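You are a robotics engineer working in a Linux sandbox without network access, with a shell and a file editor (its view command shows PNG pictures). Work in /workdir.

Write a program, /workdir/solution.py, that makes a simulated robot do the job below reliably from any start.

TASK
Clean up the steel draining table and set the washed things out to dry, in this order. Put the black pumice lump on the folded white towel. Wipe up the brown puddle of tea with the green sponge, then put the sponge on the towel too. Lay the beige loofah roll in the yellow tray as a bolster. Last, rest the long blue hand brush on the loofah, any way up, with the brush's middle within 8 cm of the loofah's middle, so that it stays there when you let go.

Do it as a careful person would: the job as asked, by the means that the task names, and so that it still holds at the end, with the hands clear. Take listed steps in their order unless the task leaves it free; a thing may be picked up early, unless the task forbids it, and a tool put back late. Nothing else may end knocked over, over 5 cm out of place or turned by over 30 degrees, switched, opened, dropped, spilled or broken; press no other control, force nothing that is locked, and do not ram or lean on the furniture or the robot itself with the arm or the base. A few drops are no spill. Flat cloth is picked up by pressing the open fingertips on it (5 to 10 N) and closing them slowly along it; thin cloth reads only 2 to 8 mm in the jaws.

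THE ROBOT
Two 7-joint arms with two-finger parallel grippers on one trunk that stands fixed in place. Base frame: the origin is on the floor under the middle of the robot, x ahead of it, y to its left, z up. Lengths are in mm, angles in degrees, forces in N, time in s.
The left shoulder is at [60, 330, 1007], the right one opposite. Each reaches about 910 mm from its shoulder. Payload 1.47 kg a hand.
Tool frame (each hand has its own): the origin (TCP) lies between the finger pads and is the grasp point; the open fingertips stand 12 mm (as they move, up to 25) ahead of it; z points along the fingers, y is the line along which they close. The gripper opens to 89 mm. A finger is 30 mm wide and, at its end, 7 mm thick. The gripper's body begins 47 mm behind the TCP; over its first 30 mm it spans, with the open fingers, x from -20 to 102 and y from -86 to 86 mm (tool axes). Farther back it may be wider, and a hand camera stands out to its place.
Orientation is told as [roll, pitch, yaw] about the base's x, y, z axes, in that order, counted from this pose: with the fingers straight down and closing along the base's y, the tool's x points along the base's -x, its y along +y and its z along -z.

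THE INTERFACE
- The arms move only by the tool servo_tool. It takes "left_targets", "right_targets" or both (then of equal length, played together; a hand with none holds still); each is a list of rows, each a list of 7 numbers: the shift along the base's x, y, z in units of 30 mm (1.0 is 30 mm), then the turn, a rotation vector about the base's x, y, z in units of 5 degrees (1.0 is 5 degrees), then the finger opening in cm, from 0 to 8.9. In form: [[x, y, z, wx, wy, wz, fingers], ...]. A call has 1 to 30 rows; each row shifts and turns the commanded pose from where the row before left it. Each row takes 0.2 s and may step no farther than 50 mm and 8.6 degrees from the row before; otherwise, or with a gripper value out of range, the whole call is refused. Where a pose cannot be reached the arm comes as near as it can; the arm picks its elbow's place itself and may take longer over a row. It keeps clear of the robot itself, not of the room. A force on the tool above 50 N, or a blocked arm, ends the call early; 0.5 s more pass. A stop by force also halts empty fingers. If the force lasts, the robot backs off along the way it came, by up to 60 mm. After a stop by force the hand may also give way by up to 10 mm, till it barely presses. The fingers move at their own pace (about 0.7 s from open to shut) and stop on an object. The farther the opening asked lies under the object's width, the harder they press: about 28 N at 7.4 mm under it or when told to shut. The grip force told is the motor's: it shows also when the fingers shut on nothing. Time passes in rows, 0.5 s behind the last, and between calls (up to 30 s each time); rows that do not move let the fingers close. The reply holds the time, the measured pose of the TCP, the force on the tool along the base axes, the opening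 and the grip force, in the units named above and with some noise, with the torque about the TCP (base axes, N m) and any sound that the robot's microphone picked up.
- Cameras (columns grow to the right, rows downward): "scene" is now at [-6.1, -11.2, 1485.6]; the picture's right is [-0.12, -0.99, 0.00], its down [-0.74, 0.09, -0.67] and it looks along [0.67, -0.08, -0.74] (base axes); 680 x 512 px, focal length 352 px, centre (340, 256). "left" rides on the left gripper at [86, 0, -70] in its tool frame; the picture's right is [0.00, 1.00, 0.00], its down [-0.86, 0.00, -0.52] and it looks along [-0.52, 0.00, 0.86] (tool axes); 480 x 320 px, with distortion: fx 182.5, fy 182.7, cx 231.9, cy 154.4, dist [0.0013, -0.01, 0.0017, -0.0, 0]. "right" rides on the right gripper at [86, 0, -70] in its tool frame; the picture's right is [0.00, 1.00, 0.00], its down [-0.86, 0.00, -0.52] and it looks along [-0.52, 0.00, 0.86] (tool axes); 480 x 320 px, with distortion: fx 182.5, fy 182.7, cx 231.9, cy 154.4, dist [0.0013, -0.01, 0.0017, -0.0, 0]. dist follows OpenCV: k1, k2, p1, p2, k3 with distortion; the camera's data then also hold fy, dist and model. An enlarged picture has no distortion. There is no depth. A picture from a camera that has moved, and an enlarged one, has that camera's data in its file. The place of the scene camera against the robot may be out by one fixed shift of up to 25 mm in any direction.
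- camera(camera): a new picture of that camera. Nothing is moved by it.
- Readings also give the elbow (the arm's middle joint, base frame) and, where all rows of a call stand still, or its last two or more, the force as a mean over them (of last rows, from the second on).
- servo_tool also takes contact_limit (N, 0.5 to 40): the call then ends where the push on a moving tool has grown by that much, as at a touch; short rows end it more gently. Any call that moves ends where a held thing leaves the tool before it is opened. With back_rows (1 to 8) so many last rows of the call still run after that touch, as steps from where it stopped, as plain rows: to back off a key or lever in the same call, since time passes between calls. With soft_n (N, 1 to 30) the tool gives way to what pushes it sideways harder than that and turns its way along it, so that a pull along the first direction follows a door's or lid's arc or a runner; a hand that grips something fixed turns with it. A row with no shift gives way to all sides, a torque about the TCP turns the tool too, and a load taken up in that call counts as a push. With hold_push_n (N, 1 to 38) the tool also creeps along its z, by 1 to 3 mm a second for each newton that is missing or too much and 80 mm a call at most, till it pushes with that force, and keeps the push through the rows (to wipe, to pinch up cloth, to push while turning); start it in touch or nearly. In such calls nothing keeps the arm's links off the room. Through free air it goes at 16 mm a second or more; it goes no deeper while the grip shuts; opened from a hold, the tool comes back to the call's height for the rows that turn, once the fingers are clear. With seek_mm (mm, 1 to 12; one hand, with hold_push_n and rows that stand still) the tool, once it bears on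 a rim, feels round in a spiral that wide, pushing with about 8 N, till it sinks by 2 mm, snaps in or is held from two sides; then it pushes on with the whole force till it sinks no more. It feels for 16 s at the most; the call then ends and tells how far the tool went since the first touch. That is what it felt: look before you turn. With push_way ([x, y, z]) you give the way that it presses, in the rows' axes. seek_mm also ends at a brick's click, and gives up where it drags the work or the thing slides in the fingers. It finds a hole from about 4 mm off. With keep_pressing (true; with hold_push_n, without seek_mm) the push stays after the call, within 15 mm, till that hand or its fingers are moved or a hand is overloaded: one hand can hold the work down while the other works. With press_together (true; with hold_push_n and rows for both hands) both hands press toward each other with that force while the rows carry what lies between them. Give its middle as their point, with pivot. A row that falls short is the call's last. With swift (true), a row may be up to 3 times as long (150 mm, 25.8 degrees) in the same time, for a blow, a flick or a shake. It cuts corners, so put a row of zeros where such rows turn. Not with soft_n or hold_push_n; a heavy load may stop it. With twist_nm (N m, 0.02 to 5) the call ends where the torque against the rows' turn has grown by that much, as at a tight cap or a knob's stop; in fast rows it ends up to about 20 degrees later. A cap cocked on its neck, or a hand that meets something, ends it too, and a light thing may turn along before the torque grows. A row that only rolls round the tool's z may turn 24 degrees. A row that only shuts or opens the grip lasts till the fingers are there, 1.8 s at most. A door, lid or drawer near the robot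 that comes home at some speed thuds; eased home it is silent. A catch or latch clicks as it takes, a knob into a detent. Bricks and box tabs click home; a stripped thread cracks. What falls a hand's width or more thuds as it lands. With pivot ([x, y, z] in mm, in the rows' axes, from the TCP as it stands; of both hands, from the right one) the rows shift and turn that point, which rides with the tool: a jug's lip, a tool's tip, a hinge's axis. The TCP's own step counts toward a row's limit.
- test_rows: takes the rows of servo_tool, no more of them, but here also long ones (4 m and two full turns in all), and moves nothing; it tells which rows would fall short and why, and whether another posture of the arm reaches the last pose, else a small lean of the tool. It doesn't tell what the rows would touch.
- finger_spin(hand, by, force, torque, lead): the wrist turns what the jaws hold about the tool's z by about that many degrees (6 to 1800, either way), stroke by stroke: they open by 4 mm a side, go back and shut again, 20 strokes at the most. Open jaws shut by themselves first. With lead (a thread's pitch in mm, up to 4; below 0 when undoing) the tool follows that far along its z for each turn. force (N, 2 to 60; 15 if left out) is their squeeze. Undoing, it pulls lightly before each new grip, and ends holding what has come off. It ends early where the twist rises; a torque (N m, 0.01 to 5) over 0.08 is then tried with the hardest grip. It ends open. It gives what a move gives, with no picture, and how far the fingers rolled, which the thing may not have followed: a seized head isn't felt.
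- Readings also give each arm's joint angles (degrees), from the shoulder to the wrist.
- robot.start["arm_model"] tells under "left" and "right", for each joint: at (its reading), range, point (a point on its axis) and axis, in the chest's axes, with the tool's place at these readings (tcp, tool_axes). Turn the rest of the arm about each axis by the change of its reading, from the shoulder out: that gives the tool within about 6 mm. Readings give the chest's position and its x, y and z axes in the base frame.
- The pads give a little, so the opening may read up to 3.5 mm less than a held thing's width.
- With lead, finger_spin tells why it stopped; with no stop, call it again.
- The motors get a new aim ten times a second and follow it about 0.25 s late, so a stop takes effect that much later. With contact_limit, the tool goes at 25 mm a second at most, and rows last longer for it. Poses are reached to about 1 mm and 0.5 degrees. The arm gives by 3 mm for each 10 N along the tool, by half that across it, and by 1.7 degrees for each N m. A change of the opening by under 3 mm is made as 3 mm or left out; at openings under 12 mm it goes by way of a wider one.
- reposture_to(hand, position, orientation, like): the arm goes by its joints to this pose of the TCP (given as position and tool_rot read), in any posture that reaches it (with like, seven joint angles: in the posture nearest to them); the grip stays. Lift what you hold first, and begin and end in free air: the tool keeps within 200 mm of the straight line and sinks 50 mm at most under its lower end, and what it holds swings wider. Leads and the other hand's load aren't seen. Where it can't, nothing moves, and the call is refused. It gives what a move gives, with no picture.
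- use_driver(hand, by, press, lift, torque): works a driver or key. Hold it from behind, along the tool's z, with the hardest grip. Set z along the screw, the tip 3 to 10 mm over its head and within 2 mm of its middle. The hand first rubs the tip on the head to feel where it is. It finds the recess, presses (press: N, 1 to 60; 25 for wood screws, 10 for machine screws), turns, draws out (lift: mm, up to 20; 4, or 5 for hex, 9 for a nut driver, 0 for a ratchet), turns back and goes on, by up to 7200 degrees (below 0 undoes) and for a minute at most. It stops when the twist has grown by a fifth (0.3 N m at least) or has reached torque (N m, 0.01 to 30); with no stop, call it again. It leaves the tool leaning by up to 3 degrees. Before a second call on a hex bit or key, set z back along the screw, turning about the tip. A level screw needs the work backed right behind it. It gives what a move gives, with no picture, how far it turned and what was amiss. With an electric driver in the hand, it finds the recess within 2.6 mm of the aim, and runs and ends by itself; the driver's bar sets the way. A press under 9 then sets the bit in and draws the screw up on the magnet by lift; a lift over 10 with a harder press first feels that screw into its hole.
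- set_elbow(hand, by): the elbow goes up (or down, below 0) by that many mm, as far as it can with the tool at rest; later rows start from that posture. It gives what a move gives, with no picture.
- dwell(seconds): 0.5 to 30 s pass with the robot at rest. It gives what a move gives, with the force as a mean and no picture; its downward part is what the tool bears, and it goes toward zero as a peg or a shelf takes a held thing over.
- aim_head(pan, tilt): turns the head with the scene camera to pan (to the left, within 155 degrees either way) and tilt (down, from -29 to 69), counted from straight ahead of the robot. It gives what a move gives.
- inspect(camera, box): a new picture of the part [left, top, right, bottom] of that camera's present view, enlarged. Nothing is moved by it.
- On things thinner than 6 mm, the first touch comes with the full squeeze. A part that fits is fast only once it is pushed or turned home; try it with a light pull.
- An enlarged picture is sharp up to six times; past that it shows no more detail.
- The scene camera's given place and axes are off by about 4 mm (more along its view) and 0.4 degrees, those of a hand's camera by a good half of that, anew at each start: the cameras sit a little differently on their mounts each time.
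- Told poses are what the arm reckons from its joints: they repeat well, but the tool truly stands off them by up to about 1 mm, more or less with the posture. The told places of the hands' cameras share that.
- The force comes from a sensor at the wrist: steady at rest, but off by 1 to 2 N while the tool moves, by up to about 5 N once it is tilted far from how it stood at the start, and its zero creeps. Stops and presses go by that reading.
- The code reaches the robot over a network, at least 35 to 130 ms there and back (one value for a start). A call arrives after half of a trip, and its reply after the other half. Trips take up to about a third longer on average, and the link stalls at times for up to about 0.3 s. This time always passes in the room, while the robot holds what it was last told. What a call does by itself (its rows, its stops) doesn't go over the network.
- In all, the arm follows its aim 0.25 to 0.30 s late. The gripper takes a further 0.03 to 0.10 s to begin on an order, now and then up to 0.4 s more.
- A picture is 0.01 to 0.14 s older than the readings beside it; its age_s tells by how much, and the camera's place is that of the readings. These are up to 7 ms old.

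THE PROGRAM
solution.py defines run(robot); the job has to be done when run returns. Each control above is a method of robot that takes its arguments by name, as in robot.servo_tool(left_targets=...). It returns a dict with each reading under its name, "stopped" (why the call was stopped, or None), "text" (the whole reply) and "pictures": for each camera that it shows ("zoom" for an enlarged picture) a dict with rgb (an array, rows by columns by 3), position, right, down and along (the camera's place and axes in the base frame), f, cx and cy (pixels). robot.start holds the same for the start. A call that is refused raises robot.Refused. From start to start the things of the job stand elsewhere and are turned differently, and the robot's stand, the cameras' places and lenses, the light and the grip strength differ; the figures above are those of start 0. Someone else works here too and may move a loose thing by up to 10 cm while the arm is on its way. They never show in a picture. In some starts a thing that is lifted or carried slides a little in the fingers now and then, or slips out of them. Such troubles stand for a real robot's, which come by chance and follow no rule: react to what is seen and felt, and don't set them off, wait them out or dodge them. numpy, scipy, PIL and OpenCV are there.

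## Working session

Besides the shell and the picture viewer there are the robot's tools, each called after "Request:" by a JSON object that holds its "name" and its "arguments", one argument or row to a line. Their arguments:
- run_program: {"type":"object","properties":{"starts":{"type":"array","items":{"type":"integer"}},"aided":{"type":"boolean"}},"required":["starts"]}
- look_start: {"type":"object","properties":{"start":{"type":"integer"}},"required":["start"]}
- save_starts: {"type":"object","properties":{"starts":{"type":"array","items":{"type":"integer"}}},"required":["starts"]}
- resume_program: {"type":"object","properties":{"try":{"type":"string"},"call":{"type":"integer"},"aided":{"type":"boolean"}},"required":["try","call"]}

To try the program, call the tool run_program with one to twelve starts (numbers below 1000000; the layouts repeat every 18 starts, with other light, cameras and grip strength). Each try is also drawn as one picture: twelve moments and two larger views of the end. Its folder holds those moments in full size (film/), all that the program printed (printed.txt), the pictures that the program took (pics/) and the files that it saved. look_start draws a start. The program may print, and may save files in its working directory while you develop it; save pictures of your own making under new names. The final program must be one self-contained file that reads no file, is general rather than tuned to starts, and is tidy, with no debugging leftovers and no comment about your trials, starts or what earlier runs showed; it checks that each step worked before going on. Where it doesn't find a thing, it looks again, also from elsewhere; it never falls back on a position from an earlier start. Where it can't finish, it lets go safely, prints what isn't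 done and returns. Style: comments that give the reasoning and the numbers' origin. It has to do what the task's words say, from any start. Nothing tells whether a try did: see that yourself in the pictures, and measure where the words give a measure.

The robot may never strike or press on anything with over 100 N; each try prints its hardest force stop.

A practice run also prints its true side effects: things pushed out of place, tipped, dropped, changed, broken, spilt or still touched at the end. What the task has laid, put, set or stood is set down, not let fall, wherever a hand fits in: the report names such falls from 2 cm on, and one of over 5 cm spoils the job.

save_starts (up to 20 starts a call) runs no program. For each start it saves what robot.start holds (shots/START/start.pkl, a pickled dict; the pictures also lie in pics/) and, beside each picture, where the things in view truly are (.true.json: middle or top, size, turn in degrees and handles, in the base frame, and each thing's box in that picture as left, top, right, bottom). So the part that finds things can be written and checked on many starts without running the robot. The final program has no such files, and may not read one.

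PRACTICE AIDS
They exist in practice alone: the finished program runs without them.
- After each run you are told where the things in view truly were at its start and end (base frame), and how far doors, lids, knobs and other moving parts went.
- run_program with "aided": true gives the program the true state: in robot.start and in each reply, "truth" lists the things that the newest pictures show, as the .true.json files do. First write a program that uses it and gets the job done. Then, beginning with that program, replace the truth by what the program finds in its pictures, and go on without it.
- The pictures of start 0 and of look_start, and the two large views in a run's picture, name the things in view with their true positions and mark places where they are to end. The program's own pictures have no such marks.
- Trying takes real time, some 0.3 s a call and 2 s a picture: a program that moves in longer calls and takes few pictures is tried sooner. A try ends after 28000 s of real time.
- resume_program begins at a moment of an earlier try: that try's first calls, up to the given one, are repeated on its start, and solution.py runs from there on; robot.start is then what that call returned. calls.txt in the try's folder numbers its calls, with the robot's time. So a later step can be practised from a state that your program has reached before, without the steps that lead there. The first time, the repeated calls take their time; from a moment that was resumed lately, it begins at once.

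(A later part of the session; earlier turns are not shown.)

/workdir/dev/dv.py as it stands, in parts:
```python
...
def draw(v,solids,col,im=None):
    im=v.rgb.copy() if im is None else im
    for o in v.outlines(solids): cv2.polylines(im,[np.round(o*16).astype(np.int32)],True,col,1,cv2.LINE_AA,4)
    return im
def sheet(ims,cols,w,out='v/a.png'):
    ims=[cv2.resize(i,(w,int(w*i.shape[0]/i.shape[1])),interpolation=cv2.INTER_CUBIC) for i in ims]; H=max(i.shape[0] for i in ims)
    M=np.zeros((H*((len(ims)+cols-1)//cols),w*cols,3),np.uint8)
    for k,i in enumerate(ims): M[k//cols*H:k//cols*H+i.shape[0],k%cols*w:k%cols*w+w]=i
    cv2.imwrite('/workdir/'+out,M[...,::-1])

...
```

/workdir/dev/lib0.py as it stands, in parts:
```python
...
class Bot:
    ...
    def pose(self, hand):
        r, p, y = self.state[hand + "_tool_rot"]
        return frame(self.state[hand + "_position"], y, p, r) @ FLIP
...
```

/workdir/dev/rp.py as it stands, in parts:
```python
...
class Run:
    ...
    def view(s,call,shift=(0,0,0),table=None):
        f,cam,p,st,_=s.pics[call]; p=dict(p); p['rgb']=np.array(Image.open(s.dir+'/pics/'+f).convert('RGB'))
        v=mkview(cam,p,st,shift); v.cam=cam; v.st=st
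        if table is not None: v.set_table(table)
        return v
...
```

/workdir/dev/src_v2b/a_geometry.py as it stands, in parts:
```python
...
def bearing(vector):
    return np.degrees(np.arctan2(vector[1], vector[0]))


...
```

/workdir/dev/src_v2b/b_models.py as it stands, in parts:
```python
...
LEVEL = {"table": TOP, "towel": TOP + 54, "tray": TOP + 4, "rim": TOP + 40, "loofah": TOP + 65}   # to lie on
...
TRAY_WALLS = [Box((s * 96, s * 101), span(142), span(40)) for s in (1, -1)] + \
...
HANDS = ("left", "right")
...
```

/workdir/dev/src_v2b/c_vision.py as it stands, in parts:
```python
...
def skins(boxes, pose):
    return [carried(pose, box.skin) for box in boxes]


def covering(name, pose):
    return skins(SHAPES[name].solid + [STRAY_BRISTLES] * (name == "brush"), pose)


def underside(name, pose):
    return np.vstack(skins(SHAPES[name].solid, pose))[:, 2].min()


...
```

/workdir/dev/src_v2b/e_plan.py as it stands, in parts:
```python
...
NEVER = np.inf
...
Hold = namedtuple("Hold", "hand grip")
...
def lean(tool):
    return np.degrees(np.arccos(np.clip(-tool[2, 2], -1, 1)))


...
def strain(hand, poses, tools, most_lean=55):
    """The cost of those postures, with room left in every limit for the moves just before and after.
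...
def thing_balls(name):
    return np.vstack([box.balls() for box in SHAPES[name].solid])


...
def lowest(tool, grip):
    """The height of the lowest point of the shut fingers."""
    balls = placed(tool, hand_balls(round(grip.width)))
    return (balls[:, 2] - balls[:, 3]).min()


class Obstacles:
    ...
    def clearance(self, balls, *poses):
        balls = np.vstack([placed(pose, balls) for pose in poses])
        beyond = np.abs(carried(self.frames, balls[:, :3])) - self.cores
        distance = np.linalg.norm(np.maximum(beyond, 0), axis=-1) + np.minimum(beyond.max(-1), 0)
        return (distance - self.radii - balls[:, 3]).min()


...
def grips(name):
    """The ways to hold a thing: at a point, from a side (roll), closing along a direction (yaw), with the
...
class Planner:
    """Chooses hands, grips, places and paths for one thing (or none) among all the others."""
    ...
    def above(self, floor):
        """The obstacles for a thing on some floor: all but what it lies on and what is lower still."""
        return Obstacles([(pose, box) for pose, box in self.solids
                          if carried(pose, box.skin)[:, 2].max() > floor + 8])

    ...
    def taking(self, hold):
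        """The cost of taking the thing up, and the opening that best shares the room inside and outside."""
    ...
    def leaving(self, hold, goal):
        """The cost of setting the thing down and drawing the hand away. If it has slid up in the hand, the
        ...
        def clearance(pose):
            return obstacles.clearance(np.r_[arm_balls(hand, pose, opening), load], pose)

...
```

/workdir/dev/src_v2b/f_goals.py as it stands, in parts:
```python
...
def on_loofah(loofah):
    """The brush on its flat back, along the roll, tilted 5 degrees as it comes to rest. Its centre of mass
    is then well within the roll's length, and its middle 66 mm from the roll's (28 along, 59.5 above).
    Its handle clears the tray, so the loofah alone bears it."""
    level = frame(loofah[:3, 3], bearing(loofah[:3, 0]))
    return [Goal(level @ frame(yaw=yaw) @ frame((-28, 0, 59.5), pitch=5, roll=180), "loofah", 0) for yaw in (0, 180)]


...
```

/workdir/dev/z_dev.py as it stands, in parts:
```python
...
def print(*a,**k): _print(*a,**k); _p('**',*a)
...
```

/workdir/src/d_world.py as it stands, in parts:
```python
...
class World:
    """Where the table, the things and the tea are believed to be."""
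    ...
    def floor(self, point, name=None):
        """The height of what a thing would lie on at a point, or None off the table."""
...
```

Request:
{"name": "run_program", "arguments": {
  "starts": [100,101,102,103,104,105,106,107],
  "aided": true
}}

```text
start 100: the program ran to its end; ended at 615 s after 290 calls; force stops 0; side effects: none; picture: runs/046_start100/film.png
truly, at the start (base frame, mm): pumice lump middle [569.0, -54.0, 874.0], turned 132.0 degrees; folded hand towel middle [243.0, -549.0, 887.0], turned -130.0 degrees; sponge middle [340.0, -368.0, 876.0]; loofah middle [713.0, -245.0, 891.0], turned 11.0 degrees; pocket finds tray inside top [538.0, -354.0, 864.0], turned -141.0 degrees; hand brush middle [497.0, -713.0, 899.0], turned 90.0 degrees; pocket finds tray middle [538.0, -354.0, 880.0], turned -141.0 degrees
truly, at the end (base frame, mm): pumice lump middle [194.0, -617.0, 929.0], turned -61.0 degrees; folded hand towel middle [243.0, -549.0, 887.0], turned -130.0 degrees; sponge middle [263.0, -553.0, 931.0]; loofah middle [539.0, -354.0, 895.0], turned 39.0 degrees; pocket finds tray inside top [538.0, -354.0, 864.0], turned -141.0 degrees; hand brush middle [526.0, -364.0, 954.0], turned 39.0 degrees
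truly, parts that move: sensor soap dispenser power button slides from 0 (shut) to 3 (open) mm: -0 at the start, -0 to -0 on the way, -0 at the end; sensor soap dispenser pump rod slides from 0 (shut) to 13 (open) mm: -0 at the start, -0 to -0 on the way, -0 at the end; cold tap turns from 0 (shut) to 85 (open) degrees: -0 at the start, -0 to -0 on the way, -0 at the end
inject {'sponge': 3, 'pumice': 2} ['towel', 'sponge']
INJECTED wrong belief of towel by 44
Trying again: the rows must be a list of 1 to 30 entries.
Trying again: the right hand got no proper hold.
INJECTED wrong belief of sponge by 75
INJECTED slip of sponge at [ 394. -299.  901.]
Trying again: the held thing left the tool.
All done.
cpu 128 s, sim 615 s, 289 calls

start 101: the program ran to its end; ended at 322 s after 166 calls; force stops 0; side effects: none; picture: runs/046_start101/film.png
truly, at the start (base frame, mm): pumice lump middle [479.0, 115.0, 874.0], turned 56.0 degrees; folded hand towel middle [645.0, -307.0, 887.0], turned 166.0 degrees; sponge middle [500.0, -120.0, 876.0]; loofah middle [646.0, 272.0, 891.0], turned 85.0 degrees; pocket finds tray inside top [667.0, 55.0, 864.0], turned -167.0 degrees; hand brush middle [820.0, -120.0, 899.0], turned 180.0 degrees; dosing cup middle [555.0, 250.0, 888.0], turned 180.0 degrees; pocket finds tray middle [667.0, 55.0, 880.0], turned -167.0 degrees
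truly, at the end (base frame, mm): pumice lump middle [596.0, -293.0, 929.0], turned -3.0 degrees; folded hand towel middle [645.0, -307.0, 887.0], turned 166.0 degrees; sponge middle [691.0, -320.0, 931.0]; loofah middle [668.0, 56.0, 895.0], turned -167.0 degrees; hand brush middle [702.0, 63.0, 954.0], turned -167.0 degrees; dosing cup middle [555.0, 250.0, 888.0], turned 180.0 degrees
truly, parts that move: sensor soap dispenser pump rod slides from 0 (shut) to 13 (open) mm: -0 at the start, -0 to -0 on the way, -0 at the end; sensor soap dispenser power button slides from 0 (shut) to 3 (open) mm: -0 at the start, -0 to -0 on the way, -0 at the end; cold tap turns from 0 (shut) to 85 (open) degrees: -0 at the start, -0 to -0 on the way, -0 at the end; tap spout turns from 0 (shut) to 60 (open) degrees: 0 at the start, 0 to 0 on the way, 0 at the end
inject {'sponge': 1, 'pumice': 3} ['brush', 'sponge']
INJECTED slip of pumice at [ 601. -295.  982.]
Trying again: the pumice slipped out of the right hand.
INJECTED wrong belief of sponge by 45
INJECTED slip of sponge at [ 500. -121.  909.]
Trying again: the held thing left the tool.
Trying again: the sponge slipped out of the right hand.
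INJECTED wrong belief of brush by 75
All done.
cpu 56 s, sim 322 s, 166 calls

start 102: the program ran to its end; ended at 489 s after 242 calls; force stops 0; side effects: hand brush was dropped, not set down; loofah was dropped, not set down; loofah was let fall 15 cm into its place; picture: runs/046_start102/film.png
truly, at the start (base frame, mm): pumice lump middle [444.0, 264.0, 874.0], turned 44.0 degrees; folded hand towel middle [677.0, -280.0, 887.0], turned -89.0 degrees; sponge middle [500.0, -120.0, 876.0]; loofah middle [655.0, 255.0, 891.0], turned 74.0 degrees; pocket finds tray inside top [706.0, 22.0, 864.0], turned -10.0 degrees; hand brush middle [806.0, -120.0, 899.0], turned 180.0 degrees; dosing cup middle [541.0, 250.0, 888.0], turned 180.0 degrees; pocket finds tray middle [706.0, 22.0, 880.0], turned -10.0 degrees
truly, at the end (base frame, mm): pumice lump middle [681.0, -324.0, 929.0], turned -4.0 degrees; folded hand towel middle [677.0, -280.0, 887.0], turned -89.0 degrees; sponge middle [681.0, -229.0, 931.0]; loofah middle [746.0, 58.0, 895.0], turned -11.0 degrees; pocket finds tray inside top [719.0, 32.0, 864.0], turned -13.0 degrees; hand brush middle [779.0, 2.0, 923.0], turned 171.0 degrees; dosing cup middle [541.0, 250.0, 888.0], turned 180.0 degrees
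truly, parts that move: sensor soap dispenser pump rod slides from 0 (shut) to 13 (open) mm: -0 at the start, -0 to -0 on the way, -0 at the end; sensor soap dispenser power button slides from 0 (shut) to 3 (open) mm: -0 at the start, -0 to -0 on the way, -0 at the end; cold tap turns from 0 (shut) to 85 (open) degrees: -0 at the start, -0 to -0 on the way, -0 at the end
inject {'brush': 4, 'loofah': 2} ['sponge', 'towel']
INJECTED wrong belief of towel by 79
INJECTED wrong belief of sponge by 45
INJECTED slip of loofah at [ 701.   26. 1052.]
Trying again: the loofah slipped out of the left hand.
INJECTED slip of brush at [ 696.  -95. 1075.]
Trying again: the brush slipped out of the right hand.
Trying again: no way was found to move the brush.
Trying again: the brush is not to be seen where it was.
Trying again: the right hand got no proper hold.
Trying again: no way was found to move the brush.
Trying again: no way was found to move the brush.
Trying again: no way was found to move the brush.
Trying again: no way was found to move the brush.
Trying again: no way was found to move the brush.
Trying again: no way was found to move the brush.
Trying again: no way was found to move the brush.
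Trying again: no way was found to move the brush.
Trying again: no way was found to move the brush.
Giving up: again and again no way was found to move the brush.
Not done: rest the brush on the loofah.
cpu 136 s, sim 488 s, 242 calls

start 103: the program ran to its end; ended at 331 s after 163 calls; force stops 0; side effects: none; picture: runs/046_start103/film.png
truly, at the start (base frame, mm): pumice lump middle [444.0, 289.0, 874.0], turned -61.0 degrees; folded hand towel middle [570.0, -250.0, 887.0], turned 180.0 degrees; sponge middle [500.0, -70.0, 876.0]; loofah middle [664.0, 321.0, 891.0], turned 77.0 degrees; pocket finds tray inside top [660.0, 80.0, 864.0], turned -90.0 degrees; hand brush middle [781.0, -70.0, 899.0], turned 180.0 degrees; dosing cup middle [516.0, 300.0, 888.0], turned 180.0 degrees; pocket finds tray middle [660.0, 80.0, 880.0], turned -90.0 degrees
truly, at the end (base frame, mm): pumice lump middle [606.0, -261.0, 929.0], turned -174.0 degrees; folded hand towel middle [570.0, -250.0, 887.0], turned -180.0 degrees; sponge middle [513.0, -256.0, 931.0]; loofah middle [658.0, 78.0, 895.0], turned -91.0 degrees; pocket finds tray inside top [660.0, 80.0, 864.0], turned -90.0 degrees; hand brush middle [659.0, 55.0, 954.0], turned 90.0 degrees; dosing cup middle [516.0, 300.0, 888.0], turned 180.0 degrees
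truly, parts that move: sensor soap dispenser pump rod slides from 0 (shut) to 13 (open) mm: -0 at the start, -0 to -0 on the way, -0 at the end; sensor soap dispenser power button slides from 0 (shut) to 3 (open) mm: -0 at the start, -0 to -0 on the way, -0 at the end; cold tap turns from 0 (shut) to 85 (open) degrees: -0 at the start, -0 to -0 on the way, -0 at the end
inject {'pumice': 1, 'sponge': 1} ['towel', 'sponge']
solution.py:1872: RuntimeWarning: invalid value encountered in arccos
  T=P@h.grip.tool; return '%s[x%.0f w%.0f lean%.0f st%.0f tw%.0f b%.0f]'%(h.hand[0].upper(),h.grip.tool[0,3],h.grip.width,np.degrees(np.arccos(-T[2,2])),*reach_of(h.hand,T))
INJECTED slip of pumice at [441. 288. 894.]
Trying again: the held thing left the tool.
INJECTED wrong belief of towel by 82
INJECTED wrong belief of sponge by 52
INJECTED slip of sponge at [501. -69. 935.]
Trying again: the sponge slipped out of the right hand.
All done.
cpu 57 s, sim 331 s, 163 calls

start 104: the program ran to its end; ended at 371 s after 167 calls; force stops 0; side effects: none; picture: runs/046_start104/film.png
truly, at the start (base frame, mm): pumice lump middle [470.0, 243.0, 874.0], turned -74.0 degrees; folded hand towel middle [714.0, -242.0, 887.0], turned 1.0 degrees; sponge middle [500.0, -70.0, 876.0]; loofah middle [711.0, 230.0, 891.0], turned 180.0 degrees; pocket finds tray inside top [701.0, 80.0, 864.0], turned -90.0 degrees; hand brush middle [777.0, -93.0, 899.0], turned -9.0 degrees; dosing cup middle [557.0, 300.0, 888.0], turned 180.0 degrees
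truly, at the end (base frame, mm): pumice lump middle [665.0, -243.0, 929.0], turned 162.0 degrees; folded hand towel middle [714.0, -242.0, 887.0], turned 1.0 degrees; sponge middle [761.0, -243.0, 931.0]; loofah middle [703.0, 89.0, 895.0], turned 98.0 degrees; pocket finds tray inside top [705.0, 94.0, 864.0], turned -94.0 degrees; hand brush middle [708.0, 63.0, 954.0], turned 97.0 degrees; dosing cup middle [557.0, 300.0, 888.0], turned 180.0 degrees
truly, parts that move: sensor soap dispenser pump rod slides from 0 (shut) to 13 (open) mm: -0 at the start, -0 to -0 on the way, -0 at the end; cold tap turns from 0 (shut) to 85 (open) degrees: -0 at the start, -0 to -0 on the way, -0 at the end; sensor soap dispenser power button slides from 0 (shut) to 3 (open) mm: -0 at the start, -0 to -0 on the way, -0 at the end
inject {'brush': 2, 'pumice': 3} ['towel', 'pumice']
INJECTED wrong belief of pumice by 49
INJECTED wrong belief of towel by 55
INJECTED slip of pumice at [ 629. -259. 1002.]
Trying again: the pumice slipped out of the right hand.
INJECTED slip of brush at [ 785. -103. 1008.]
Trying again: the brush slipped out of the right hand.
All done.
cpu 66 s, sim 371 s, 167 calls

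start 105: the program ran to its end; ended at 413 s after 200 calls; force stops 0; side effects: finds tray was pushed out of place; picture: runs/046_start105/film.png
truly, at the start (base frame, mm): pumice lump middle [462.0, 276.0, 874.0], turned -136.0 degrees; folded hand towel middle [716.0, -231.0, 887.0], turned 177.0 degrees; sponge middle [500.0, -70.0, 876.0]; loofah middle [696.0, 230.0, 891.0], turned 180.0 degrees; pocket finds tray inside top [705.0, 112.0, 864.0], turned 179.0 degrees; hand brush middle [807.0, -70.0, 899.0], turned 180.0 degrees; dosing cup middle [542.0, 300.0, 888.0], turned 180.0 degrees
truly, at the end (base frame, mm): pumice lump middle [671.0, -221.0, 933.0], turned 88.0 degrees; folded hand towel middle [716.0, -232.0, 887.0], turned 177.0 degrees; sponge middle [760.0, -241.0, 931.0]; loofah middle [474.0, -11.0, 895.0], turned 119.0 degrees; pocket finds tray inside top [434.0, -13.0, 864.0], turned 119.0 degrees; hand brush middle [493.0, -41.0, 954.0], turned 120.0 degrees; dosing cup middle [542.0, 300.0, 888.0], turned 180.0 degrees
truly, parts that move: sensor soap dispenser pump rod slides from 0 (shut) to 13 (open) mm: -0 at the start, -0 to -0 on the way, -0 at the end; sensor soap dispenser power button slides from 0 (shut) to 3 (open) mm: -0 at the start, -0 to -0 on the way, -0 at the end; cold tap turns from 0 (shut) to 85 (open) degrees: -0 at the start, -0 to -0 on the way, -0 at the end
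inject {'pumice': 2, 'loofah': 3} ['pumice', 'towel']
INJECTED wrong belief of pumice by 80
INJECTED wrong belief of towel by 53
INJECTED slip of pumice at [ 679. -147.  994.]
Trying again: the pumice slipped out of the right hand.
solution.py:1872: RuntimeWarning: invalid value encountered in arccos
  T=P@h.grip.tool; return '%s[x%.0f w%.0f lean%.0f st%.0f tw%.0f b%.0f]'%(h.hand[0].upper(),h.grip.tool[0,3],h.grip.width,np.degrees(np.arccos(-T[2,2])),*reach_of(h.hand,T))
INJECTED slip of loofah at [702. 116. 953.]
Trying again: the loofah slipped out of the left hand.
All done.
cpu 81 s, sim 413 s, 200 calls

start 106: the program ran to its end; ended at 303 s after 146 calls; force stops 0; side effects: none; picture: runs/046_start106/film.png
truly, at the start (base frame, mm): pumice lump middle [516.0, 121.0, 874.0], turned -173.0 degrees; folded hand towel middle [702.0, -298.0, 887.0], turned -180.0 degrees; sponge middle [550.0, -120.0, 876.0]; loofah middle [762.0, 180.0, 891.0], turned 180.0 degrees; pocket finds tray inside top [721.0, 12.0, 864.0], turned -178.0 degrees; hand brush middle [873.0, -120.0, 899.0], turned 180.0 degrees; dosing cup middle [608.0, 250.0, 888.0], turned 180.0 degrees
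truly, at the end (base frame, mm): pumice lump middle [649.0, -294.0, 929.0], turned 175.0 degrees; folded hand towel middle [702.0, -298.0, 887.0], turned -180.0 degrees; sponge middle [744.0, -297.0, 931.0]; loofah middle [720.0, 14.0, 895.0], turned 179.0 degrees; hand brush middle [761.0, 15.0, 952.0], turned 180.0 degrees; dosing cup middle [608.0, 250.0, 888.0], turned 180.0 degrees
truly, parts that move: sensor soap dispenser pump rod slides from 0 (shut) to 13 (open) mm: -0 at the start, -0 to -0 on the way, -0 at the end; sensor soap dispenser power button slides from 0 (shut) to 3 (open) mm: -0 at the start, -0 to -0 on the way, -0 at the end
inject {'brush': 4, 'sponge': 1} ['sponge', 'brush']
INJECTED wrong belief of sponge by 72
Trying again: no way was found to move the sponge.
INJECTED slip of sponge at [ 551. -127.  904.]
Trying again: the held thing left the tool.
INJECTED wrong belief of brush by 86
INJECTED slip of brush at [ 653.  -86. 1105.]
Trying again: the held thing left the tool.
All done.
cpu 55 s, sim 303 s, 146 calls

start 107: the program ran to its end; ended at 540 s after 253 calls; force stops 0; side effects: finds tray was pushed out of place; picture: runs/046_start107/film.png
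truly, at the start (base frame, mm): pumice lump middle [544.0, 224.0, 874.0], turned -15.0 degrees; folded hand towel middle [584.0, -192.0, 887.0], turned -9.0 degrees; sponge middle [500.0, -20.0, 876.0]; loofah middle [674.0, 338.0, 891.0], turned 118.0 degrees; pocket finds tray inside top [678.0, 130.0, 864.0], turned -90.0 degrees; hand brush middle [799.0, -20.0, 899.0], turned 180.0 degrees; dosing cup middle [534.0, 350.0, 888.0], turned 180.0 degrees; pocket finds tray middle [678.0, 130.0, 880.0], turned -90.0 degrees
truly, at the end (base frame, mm): pumice lump middle [536.0, -184.0, 929.0], turned -49.0 degrees; folded hand towel middle [584.0, -192.0, 887.0], turned -9.0 degrees; sponge middle [631.0, -203.0, 931.0]; loofah middle [579.0, 179.0, 895.0], turned 58.0 degrees; pocket finds tray inside top [579.0, 177.0, 864.0], turned -119.0 degrees; hand brush middle [599.0, 29.0, 890.0], turned 151.0 degrees; dosing cup middle [534.0, 350.0, 888.0], turned 180.0 degrees; pocket finds tray middle [579.0, 177.0, 880.0], turned -119.0 degrees
truly, parts that move: sensor soap dispenser pump rod slides from 0 (shut) to 13 (open) mm: -0 at the start, -0 to -0 on the way, -0 at the end; sensor soap dispenser power button slides from 0 (shut) to 3 (open) mm: -0 at the start, -0 to -0 on the way, -0 at the end; cold tap turns from 0 (shut) to 85 (open) degrees: -0 at the start, -0 to -0 on the way, -0 at the end; tap spout turns from 0 (shut) to 60 (open) degrees: 0 at the start, 0 to 0 on the way, 0 at the end
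inject {'sponge': 1, 'brush': 2} ['tray', 'pumice']
INJECTED wrong belief of pumice by 49
INJECTED slip of sponge at [502. -22. 916.]
Trying again: the sponge slipped out of the right hand.
INJECTED wrong belief of tray by 58
INJECTED slip of brush at [ 687.  -36. 1015.]
Trying again: the brush slipped out of the right hand.
Trying again: no way was found to move the brush.
Trying again: no way was found to move the brush.
Trying again: no way was found to move the brush.
Trying again: no way was found to move the brush.
Trying again: no way was found to move the brush.
Trying again: no way was found to move the brush.
Trying again: no way was found to move the brush.
Trying again: no way was found to move the brush.
Trying again: no way was found to move the brush.
Trying again: no way was found to move the brush.
Giving up: again and again no way was found to move the brush.
Not done: rest the brush on the loofah.
cpu 151 s, sim 540 s, 253 calls
```

```bash
cd /workdir && grep -n "" runs/046_start105/trace.txt | cut -d: -f2- | cut -c1-230 | sed -n '8,200p' | grep -v "fingers.*0\.[0-9] N"
```

```text
[ 12  30.4]   see 2 spo cup?(7,8,-0|0) bru?(10,1,0|-0) tra? soa?(19,4,0|-7) dis?(14,9,0|1) tow? loo? pum
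[ 14  37.3]   see 1 spo(6,2,0|-1) cup(7,8,-0|0) bru(10,1,0|-0) tra soa(19,4,0|-7) dis(14,9,0|1) tow loo pum
[ 14  37.3] route pumice 1.7 R[x2 w39 lean22 st575 tw-21 b79] towel R[x2 w39 lean22 st474 tw6 b86] (669,-229,928)
[ 17  44.5]   see 2 spo(6,2,0|-1) cup bru?(10,1,0|-0) tra? soa?(19,4,0|-7) dis(14,9,0|1) tow? loo? pum
[ 21  54.2]   fingers right 25 -> 40.0, 28.3 N (458,276,891)
[ 22  56.5] ** INJECTED wrong belief of towel by 53
[ 22  56.5] route pumice 0.0 R[x2 w39 lean22 st572 tw-19 b79] towel R[x2 w39 lean22 st524 tw7 b84] (722,-225,928)
[ 24  62.6] ** INJECTED slip of pumice at [ 679. -147.  994.]
[ 26  66.6] ** Trying again: the pumice slipped out of the right hand.
[ 28  66.6]   see 2 spo cup bru(10,1,0|-0) tra soa(19,4,0|-7) dis(14,9,0|1) tow loo pum->[702, -115, 878]
[ 28  66.6] route pumice 4.6 R[x-3 w57 lean0 st613 tw63 b100] towel R[x-3 w57 leannan st569 tw35 b106] (668,-230,928)
[ 31  73.4]   see 2 spo cup bru(10,1,0|-0) tra soa(19,4,0|-7) dis(14,9,0|1) tow loo pum(9,-12,-4|0)
[ 31  73.4] route pumice 15.4 R[x-3 w60 lean0 st616 tw61 b100] towel R[x-3 w60 lean0 st568 tw25 b106] (668,-230,928)
[ 34  78.1]   see 2 spo cup bru(10,1,0|-0) tra soa(19,4,0|-7) dis(14,9,0|1) tow loo pum(8,-8,-4|0)
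[ 38  88.4]   fingers right 25 -> 57.6, 27.7 N (706,-122,883)
[ 39  90.7] route pumice 0.3 R[x-3 w60 lean0 st616 tw65 b100] towel R[x-3 w60 lean0 st568 tw25 b106] (668,-230,928)
[ 42  94.0]   see 2 spo cup bru(10,1,0|-0) tra soa(19,4,0|-7) dis(14,9,0|1) tow loo pum#(-4,-7,-5|0)
[ 45 102.8]   touch gap 1.6
[ 49 107.7]   see 2 spo cup bru(10,1,0|-0) tra soa(19,4,0|-7) dis(14,9,0|1) tow loo pum->[671, -221, 933]
[ 49 107.7] route sponge 0.8 R[x-3 w66 lean22 st378 tw44 b89] towel R[x-3 w66 lean22 st561 tw-8 b83] (764,-240,930)
[ 52 113.5]   see 2 spo cup bru(10,1,0|-0) tra soa(19,4,0|-7) dis(14,9,0|1) tow? loo pum(3,-10,-5|0)
[ 56 123.5]   fingers right 42 -> 44.5, 8.4 N (499,-72,895)
[ 59 125.8]   see 2 spo#(-1,-0,10|0) cup bru(10,1,0|-0) tra soa(19,4,0|-7) dis(14,9,0|1) tow? loo pum?(3,-10,-5|0)
[ 62 137.0]   touch gap 9.0
[ 67 149.1]   touch gap 7.9
[ 71 158.8]   see 1 spo#(-1,1,9|0) cup bru(10,1,0|-0) tra soa(19,4,0|-7) dis(14,9,0|1) tow? loo pum?(3,-10,-5|0)
[ 72 158.8]   tea []
[ 72 158.8] route sponge 0.2 R[x-3 w66 lean22 st379 tw-20 b102] towel R[x-3 w66 lean22 st561 tw-8 b83] (764,-240,930)
[ 75 163.1]   see 2 spo#(-1,1,9|1) cup bru tra soa(19,4,0|-7) dis(14,9,0|1) tow loo pum(3,-10,-5|0)
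[ 78 171.1]   touch gap 9.1
[ 82 177.2]   see 2 spo->[760, -241, 931] cup bru tra soa(11,5,0|-26) dis(14,9,0|1) tow loo pum(-8,-4,-5|0)
[ 82 177.2] route loofah 5.0 L[x6 w61 lean43 st442 tw2 b67] tray L[x6 w61 lean32 st492 tw22 b72] (707,115,894)
[ 87 188.5]   see 2 spo cup bru tra(2,3,0|-6) soa(3,1,0|10) dis(14,9,0|1) tow loo pum(-8,-4,-5|0)
[ 91 198.3]   fingers left 52 -> 61.6, 23.9 N (695,240,904)
[ 92 200.6] route loofah 1.0 L[x6 w61 lean43 st441 tw2 b67] tray L[x6 w61 lean32 st489 tw14 b71] (707,115,894)
[ 95 203.7]   see 2 spo(16,-2,-1|-0) cup bru tra(2,3,0|-6) soa(5,2,0|-5) dis?(14,9,0|1) tow loo#(5,0,-0|-1) pum(17,-9,-5|0)
[ 97 208.3] ** INJECTED slip of loofah at [702. 116. 953.]
[ 99 212.3] ** Trying again: the loofah slipped out of the left hand.
[101 212.3]   see 2 spo(16,-2,-1|-0) cup bru tra soa(3,2,0|-4) dis?(14,9,0|1) tow loo->[723, 145, 895] pum(17,-9,-5|0)
[101 212.3] route loofah 3.3 L[x-4 w61 lean22 st537 tw18 b81] tray L[x-4 w61 lean22 st532 tw21 b81] (710,113,894)
[104 216.9]   see 2 spo(16,-2,-1|-0) cup bru tra soa(3,2,0|-4) dis?(14,9,0|1) tow loo pum(19,-10,-5|0)
[108 230.9]   fingers left 52 -> 64.4, 28.1 N (721,146,903)
[109 233.2] route loofah 0.0 L[x-4 w61 lean22 st536 tw18 b81] tray L[x-4 w61 lean22 st532 tw21 b81] (710,113,894)
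[112 234.9]   see 2 spo(16,-2,-1|-0) cup bru tra(23,-3,0|-3)->[690, 74, 880] soa?(3,2,0|-4) dis?(14,9,0|1) tow loo#(2,3,-0|0) pum(19,-10,-5|0)
[112 234.9] route loofah 0.1 L[x-4 w61 lean22 st547 tw20 b87] tray L[x-4 w61 lean22 st550 tw21 b81] (713,71,894)
[115 238.5]   see 2 spo(16,-2,-1|-0) cup? bru(97,11,-21|4) tra(47,-22,0|86)->[693, 33, 880] soa?(3,2,0|-4) dis?(14,9,0|1) tow loo#(3,2,-1|0) pum(19,-10,-5|0)
[115 238.5] route loofah 8.7 L[x-4 w61 lean22 st565 tw20 b86] table L[x-4 w61 lean22 st423 tw-27 b84] (517,-13,890)
[118 245.1]   see 2 spo(16,-2,-1|-0) cup bru(97,11,-21|4) tra?(266,27,0|-38)->[474, -16, 880] soa?(3,2,0|-4) dis?(14,9,0|1) tow loo#(3,0,-1|0) pum(19,-10,-5|0)
[121 252.3]   touch gap 3.4
[125 257.2]   see 2 spo(16,-2,-1|-0) cup bru(97,11,-21|4) tra?(266,28,0|-38) soa?(3,2,0|-4) dis?(14,9,0|1) tow loo->[512, -14, 895] pum(19,-10,-5|0)
[127 263.6]   see 1 spo(16,-2,-1|-0) cup bru(97,11,-21|4) tra(5,3,0|-0) soa(3,2,0|-4) dis(14,9,0|1) tow loo(18,5,-4|1) pum(19,-10,-5|0)
[127 263.6] route loofah 0.0 L[x0 w61 lean0 st522 tw-24 b103] tray L[x0 w61 lean0 st487 tw-21 b104] (479,-14,894)
[130 270.8]   see 2 spo(16,-2,-1|-0) cup bru?(97,11,-21|4) tra(5,3,0|-0) soa?(3,2,0|-4) dis?(14,9,0|1) tow loo(-8,-20,-4|-17) pum(19,-10,-5|0)
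[130 270.8] route loofah 2.0 L[x25 w61 lean0 st535 tw-37 b103] tray L[x25 w61 lean0 st509 tw-20 b104] (479,-14,894)
[133 276.8]   see 2 spo(16,-2,-1|-0) cup bru?(97,11,-21|4) tra(5,3,0|-0) soa?(3,2,0|-4) dis?(14,9,0|1) tow loo(9,-3,-4|6) pum(19,-10,-5|0)
[133 276.8] route loofah 1.8 L[x25 w61 lean0 st542 tw-18 b103] tray L[x25 w61 lean0 st509 tw-20 b104] (479,-14,894)
[136 283.1]   see 2 spo(16,-2,-1|-0) cup bru?(97,11,-21|4) tra(5,3,0|-0) soa?(3,2,0|-4) dis?(14,9,0|1) tow loo(4,-6,-4|-2) pum(19,-10,-5|0)
[140 296.6]   fingers left 52 -> 63.5, 28.6 N (527,-41,897)
[141 298.8] route loofah 0.0 L[x25 w61 lean0 st538 tw-25 b103] tray L[x25 w61 lean0 st509 tw-20 b104] (479,-14,894)
[144 300.5]   see 2 spo(16,-2,-1|-0) cup bru?(97,11,-21|4) tra?(45,-2,0|1)->[434, -12, 880] soa?(3,2,0|-4) dis?(14,9,0|1) tow loo#(5,-3,-3|1) pum(19,-10,-5|0)
[147 308.0]   touch gap -2.4
[151 313.3]   see 2 spo(16,-2,-1|-0) cup bru?(97,11,-21|4) tra soa?(3,2,0|-4) dis?(14,9,0|1) tow loo(7,-4,-0|7)->[474, -11, 895] pum(19,-10,-5|0)
[153 319.5]   see 1 spo(16,-2,-1|-0) cup bru(97,11,-21|4) tra soa(3,2,0|-4) dis(14,9,0|1) tow loo(7,-4,-0|7) pum(19,-10,-5|0)
[153 319.5] route brush 9.9 R[x75 w63 lean42 st599 tw-23 b56] meet(547,-93,1025)-105 R[x75 w63 lean50 st481 tw43 b115] L[x45 w36 lean61 st424 tw-54 b52]
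[157 328.8]   see 2 spo(16,-2,-1|-0) cup bru tra soa dis(14,9,0|1) tow loo(7,-4,-0|7) pum?(19,-10,-5|0)
[157 328.8] route brush 6.0 R[x75 w36 lean32 st540 tw-27 b73] meet(687,67,1105)-165 R[x75 w36 lean90 st447 tw-13 b60] L[x28 w36 lean90 st435 tw13 b58]
[160 334.8]   see 2 spo cup bru tra soa dis(14,9,0|1) tow? loo(7,-4,-0|7) pum(0,-9,-5|0)
[164 344.3]   fingers right 26 -> 36.0, 25.2 N (731,-67,918)
[165 346.6] route brush 4.5 R[x75 w36 lean32 st541 tw-26 b73] meet(687,67,1105)-165 R[x75 w36 lean90 st447 tw-13 b60] L[x28 w36 lean90 st435 tw13 b58]
[174 362.4]   see 1 spo? cup bru#(-1,2,-0|1) tra soa? dis?(14,9,0|1) tow? loo(7,-4,-0|7) pum(0,-9,-5|0)
[177 369.5]   fingers left 26 -> 36.0, 26.1 N (658,64,1104)
[185 382.4] route brush 0.0 L[x28 w36 lean90 st436 tw13 b59] loofah L[x28 w36 lean17 st436 tw-22 b96] (494,-40,954)
[185 382.4]   ridge along -7.4 lateral -2.8 yaw 1.0
[190 391.8]   see 2 spo cup bru#(-1,2,1|-0) tra soa? dis?(14,9,0|1) tow loo(7,-4,-0|7) pum(0,-9,-5|0)
[193 399.4]   touch gap 0.4
[197 405.8]   see 2 spo cup bru->[493, -41, 954] tra soa? dis?(14,9,0|1) tow loo(7,-4,-0|7) pum(0,-9,-5|0)
[200 413.1]   see 1 spo cup bru tra soa dis(14,9,0|1) tow loo(7,-4,-0|7) pum(0,-9,-5|0)
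[200 413.1] ** All done.
[200 413.1] ** cpu 81 s, sim 413 s, 200 calls
```

View /workdir/runs/046_start105/film.png

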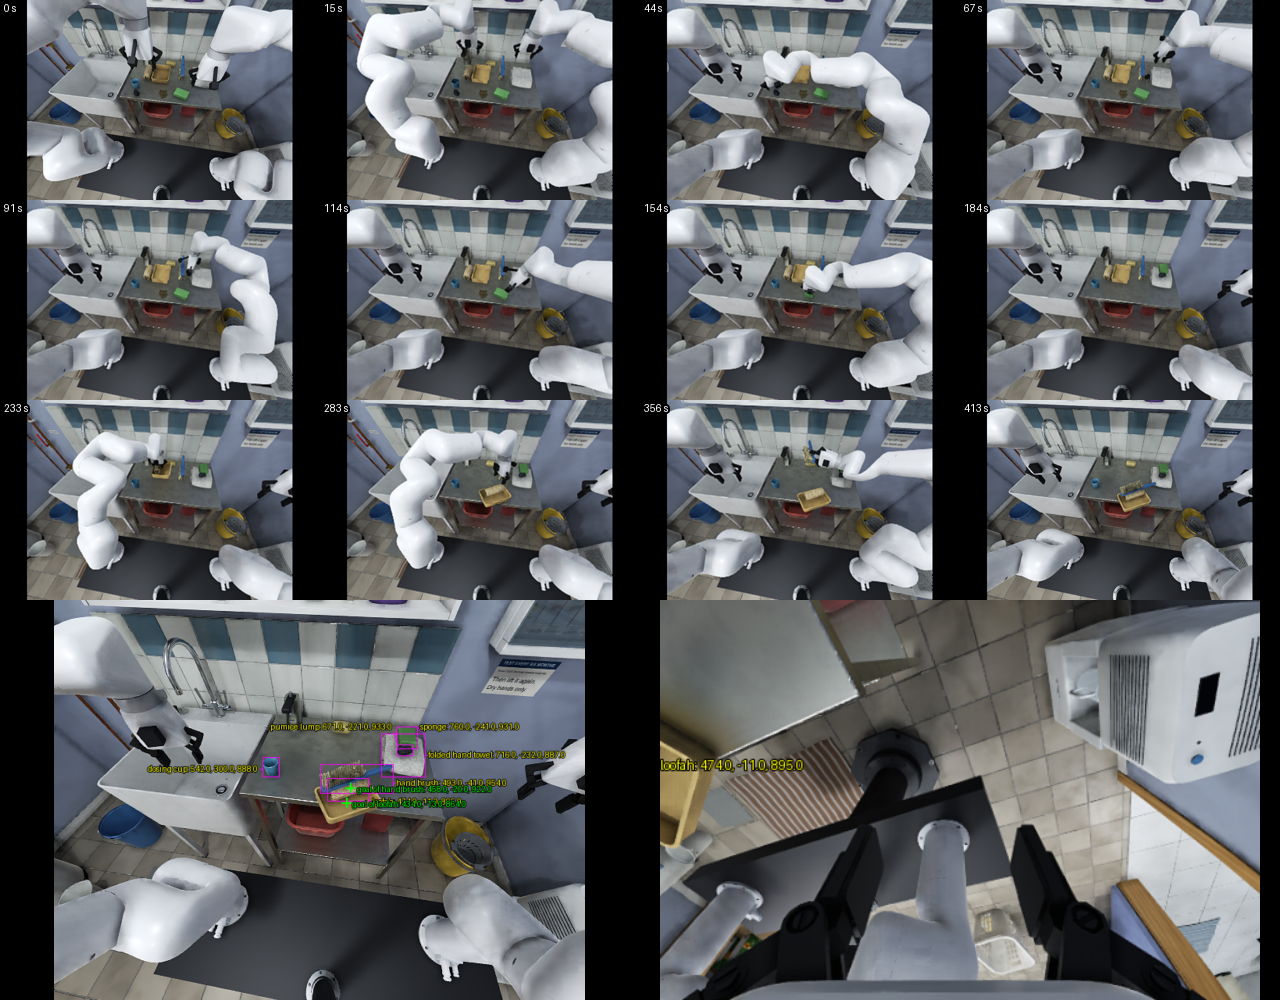

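```bash
cd /workdir && f(){ awk -v a=$2 -v b=$3 '{n=substr($0,2,3)+0; if(n>=a&&n<=b)print}' runs/$1/trace.txt | grep -v "fingers.*0\.[0-9] N" | sed 's/ soa[^ ]*//; s/ dis[^ ]*//; s/ cup[^ ]*//; s/ pum[^ ]*//; s/ spo[^ ]*//;s/ tow[^ ]*//' | cut -c1-200; }; f 046_start107 95 190; echo; f 046_start102 70 170
```

```text
[ 95 200.0]   touch gap -0.3
[ 99 205.0]   see 2 bru(12,-2,0|0) tra loo->[672, 130, 895]
[ 99 205.0] route brush 7.2 R[x75 w36 lean32 st565 tw-30 b73] meet(688,-46,1105)-180 R[x75 w36 lean90 st381 tw-16 b53] L[x28 w36 lean90 st503 tw11 b64]
[104 219.4]   see 2 bru tra loo
[108 229.8]   fingers right 26 -> 36.0, 26.5 N (724,-21,919)
[109 232.1] route brush 5.5 R[x75 w36 lean32 st556 tw-31 b73] meet(688,-46,1105)-180 R[x75 w36 lean90 st381 tw-16 b53] L[x28 w36 lean90 st503 tw11 b64]
[111 237.2] ** INJECTED slip of brush at [ 687.  -36. 1015.]
[113 241.2] ** Trying again: the brush slipped out of the right hand.
[115 241.2]   see 2 bru(9,2,0|0)->[770, 25, 890] tra(0,-17,0|-1)->[678, 146, 880] loo(8,6,-0|8)->[672, 139, 895]
[115 241.2]   EXAMINE loofah
[123 257.1]   see 3 bru(-1,4,9|1) tra(0,-17,0|-1) loo
[123 257.1] route brush 6.8 L[x51 w36 lean16 st594 tw25 b86] loofah L[x51 w36 lean17 st575 tw-77 b103] (672,108,954)
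[126 264.5]   see 2 bru(-2,3,9|1) tra(0,-17,0|-1) loo
[130 279.1]   fingers left 26 -> 38.7, 28.1 N (717,29,903)
[131 281.5] route brush 0.8 L[x51 w36 lean16 st594 tw25 b86] loofah L[x51 w36 lean17 st575 tw-77 b103] (672,108,954)
[131 281.5]   ridge along -2.6 lateral -0.5 yaw 0.0
[134 287.5]   see 2 bru#(3,4,11|0) tra(115,24,0|5)->[787, 193, 880] 329, 938] loo--
[137 294.4]   see 2 bru#(-1,5,12|0) tra?(323,41,0|-55)->[579, 176, 880] loo--
[140 300.5]   touch gap 14.5
[144 307.6]   see 2 bru(-4,1,14|-0)->[599, 29, 890] tra?(323,40,0|-56) loo
[147 315.3]   see 1 bru(-4,1,14|-0) tra(4,8,0|-3) loo(13,6,-4|3)
[147 315.3] route loofah 1.6 L[x3 w61 lean15 st507 tw79 b106] tray L[x3 w61 lean15 st510 tw71 b109] (583,185,894)
[150 321.9]   see 2 bru(4,11,-2|1) tra?(4,8,0|-3) loo(3,5,-4|0)
[154 331.9]   fingers left 52 -> 60.9, 22.6 N (584,190,898)
[155 334.3] route loofah 1.4 L[x3 w61 lean15 st501 tw76 b107] tray L[x3 w61 lean15 st510 tw71 b109] (583,185,894)
[158 336.0]   see 2 bru(4,11,-2|1) tra(4,8,0|-3) loo#(4,6,-4|-0)
[161 344.9]   touch gap -4.8
[165 349.9]   see 2 bru(12,7,-2|1) tra?(4,8,0|-3) loo(4,6,-0|-0)->[579, 179, 895]
[167 356.4]   see 1 bru(12,7,-2|1) tra(4,8,0|-3) loo(4,6,-0|-0)
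[167 356.4] route brush inf
[167 356.4]   EXAMINE brush
[172 368.2]   see 3 bru(3,6,-2|2) tra(4,8,0|-3) loo(-1,-8,-0|0)
[172 368.2] ** Trying again: no way was found to move the brush.
[174 368.2]   see 2 bru(5,9,-2|1) tra(4,8,0|-3) loo(-2,-10,-0|-0)
[174 368.2]   EXAMINE loofah
[182 389.0]   see 3 bru(4,9,-2|0) tra(4,8,0|-3) loo
[182 389.0] route brush inf
[182 389.0]   EXAMINE brush
[189 409.0]   see 3 bru(3,6,-2|2) tra(4,8,0|-3) loo(-1,-7,-0|2)
[189 409.0] ** Trying again: no way was found to move the brush.

[ 72 155.2]   see 2 bru tra loo
[ 76 164.9]   fingers left 52 -> 61.3, 27.8 N (653,253,900)
[ 77 167.1] route loofah 0.2 L[x-4 w61 lean22 st529 tw86 b101] tray L[x-4 w61 lean22 st559 tw18 b80] (705,25,894)
[ 79 174.8] ** INJECTED slip of loofah at [ 701.   26. 1052.]
[ 81 178.7] ** Trying again: the loofah slipped out of the left hand.
[ 83 178.7]   see 2 bru tra loo->[692, 29, 895]
[ 83 178.7] route loofah 2.8 R[x6 w61 lean32 st566 tw-51 b79] tray R[x6 w61 lean32 st570 tw-47 b77] (705,25,894)
[ 88 192.7]   see 2 bru tra loo
[ 92 203.4]   fingers right 52 -> 60.8, 27.2 N (682,31,904)
[ 93 205.7] route loofah 0.4 R[x6 w61 lean32 st564 tw-51 b79] tray R[x6 w61 lean32 st568 tw-48 b78] (704,21,894)
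[ 96 207.3]   see 2 bru tra loo#(-4,1,-1|-1)
[ 99 215.9]   touch gap 0.1
[103 220.9]   see 2 bru tra loo->[709, 20, 895]
[103 220.9] route brush 7.9 R[x12 w36 lean32 st578 tw-20 b71] meet(681,-68,1105)-180 R[x12 w36 lean90 st430 tw-14 b56] L[x53 w36 lean90 st455 tw15 b49]
[106 226.4]   see 2 bru tra loo
[110 236.5]   fingers right 26 -> 35.9, 27.6 N (792,-122,920)
[111 238.7] route brush 4.3 R[x12 w36 lean32 st576 tw-20 b71] meet(681,-68,1105)-180 R[x12 w36 lean90 st430 tw-14 b56] L[x53 w36 lean90 st455 tw15 b49]
[117 250.6] ** INJECTED slip of brush at [ 696.  -95. 1075.]
[119 254.7] ** Trying again: the brush slipped out of the right hand.
[120 254.7]   see 1 bru-- tra(-15,-7,0|0)->[719, 28, 880] loo(-6,4,-0|-0)->[744, 60, 895]
[125 261.8]   see 1 bru-- tra(-15,-7,0|0) loo(-6,4,-0|-0)
[128 267.1]   see 2 bru-- tra?(-15,-7,0|0) loo
[132 278.1]   see 2 bru tra(-15,-7,0|0) loo
[132 278.1]   EXAMINE brush
[139 294.9]   see 3 bru tra(-15,-7,0|0) loo
[139 294.9] ** Trying again: no way was found to move the brush.
[141 294.9]   see 2 bru(-5,11,32|-3) tra(-15,-7,0|0) loo
[145 305.0]   see 2 bru(-11,3,13|1) tra(-15,-7,0|0) loo
[148 310.6]   see 2 bru?(-11,3,13|1) tra(-15,-7,0|0) loo
[148 310.6] ** Trying again: the brush is not to be seen where it was.
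[150 310.6]   see 2 bru?(-11,3,13|1) tra(-15,-7,0|0) loo
[153 320.0]   see 1 bru(-11,3,13|1) tra(-15,-7,0|0) loo
[158 329.2]   see 2 bru(-11,3,13|1) tra(-15,-7,0|0) loo
[164 343.6] ** Trying again: the right hand got no proper hold.
[166 343.6]   see 2 bru(-10,2,13|2) tra(-15,-11,0|2) loo
```

```bash
cd /workdir && cat > dev/t34.py <<'E'
exec(open('/workdir/dev/rp.py').read())
r=Run('046_start107'); L=[l for l in r.looks if l['call']<=173][-1]
w=World(L['table']); w.poses=dict(L['after'])
for n,P in w.poses.items(): print(n,P[:3,3].round(),round(bearing(P[:3,0])),P[2,:3].round(2))
p=Planner(w,'brush'); G=on_loofah(w.poses['loofah'])
tools=np.array([g.tool for g in grips('brush')])
for h in HANDS:
    s=strain(h,w.poses['brush'][None],tools)[:,0]; ok=np.flatnonzero(s<NEVER)
    t=[p.taking(Hold(h,grips('brush')[k]))[0] for k in ok]
    print(h,len(ok),np.sort(t)[:5])
    for g in G:
        s=strain(h,g.pose[None],tools)[:,0]; ok=np.flatnonzero(s<NEVER)
        print('  leave',len(ok),np.sort([p.leaving(Hold(h,grips('brush')[k]),g) for k in ok])[:4], p.above(LEVEL['loofah']).clearance(thing_balls('brush'),g.pose))
print('floor',w.floor(w.poses['brush'][:3,3]),underside('brush',w.poses['brush']), sorted(round(lowest(w.poses['brush']@g.tool,g)) for g in grips('brush') if lean(w.poses['brush']@g.tool)<50)[::6])
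ims=[]
for c in (114,115,173,174):
    v=r.view(c,L['shift'],L['table']); LL=[l for l in r.looks if l['call']<c][-1]
    ims.append(draw(v,covering('brush',LL['after']['brush'])+skins(TRAY_WALLS,LL['after']['tray']),(255,0,0)))
r=Run('046_start102')
for c in (131,132):
    LL=[l for l in r.looks if l['call']<c][-1]; v=r.view(c,LL['shift'],LL['table'])
    ims.append(draw(v,covering('brush',LL['after']['brush'])+skins(TRAY_WALLS,LL['after']['tray']),(255,0,0)))
sheet(ims,2,600)
E
python3 dev/t34.py
```

```text
cup [535. 357. 888.] -19 [0. 0. 1.]
tray [583. 185. 880.] 58 [0. 0. 1.]
soap [881.  93. 878.] 91 [0. 0. 1.]
dispenser [855. 340. 938.] 5 [0. 0. 1.]
towel [ 585. -195.  887.] 171 [0. 0. 1.]
pumice [ 545. -190.  928.] -35 [0. 0. 1.]
sponge [ 643. -210.  930.] 1 [0. 0. 1.]
brush [604.  38. 888.] 152 [-0.06 -0.45 -0.89]
loofah [577. 169. 894.] 58 [0. 0. 1.]
left 19 [inf inf inf inf inf]
  leave 40 [0. 0. 0. 0.] 141.00469184436287
  leave 40 [0. 0. 0. 0.] 116.70693631773659
right 0 []
  leave 7 [0. 0. 0. 0.] 141.00469184436287
  leave 12 [0. 0. 0. 0.] 116.70693631773659
floor 860.0 851.6205947555475 [852, 854, 855, 856, 857, 858, 859]
```

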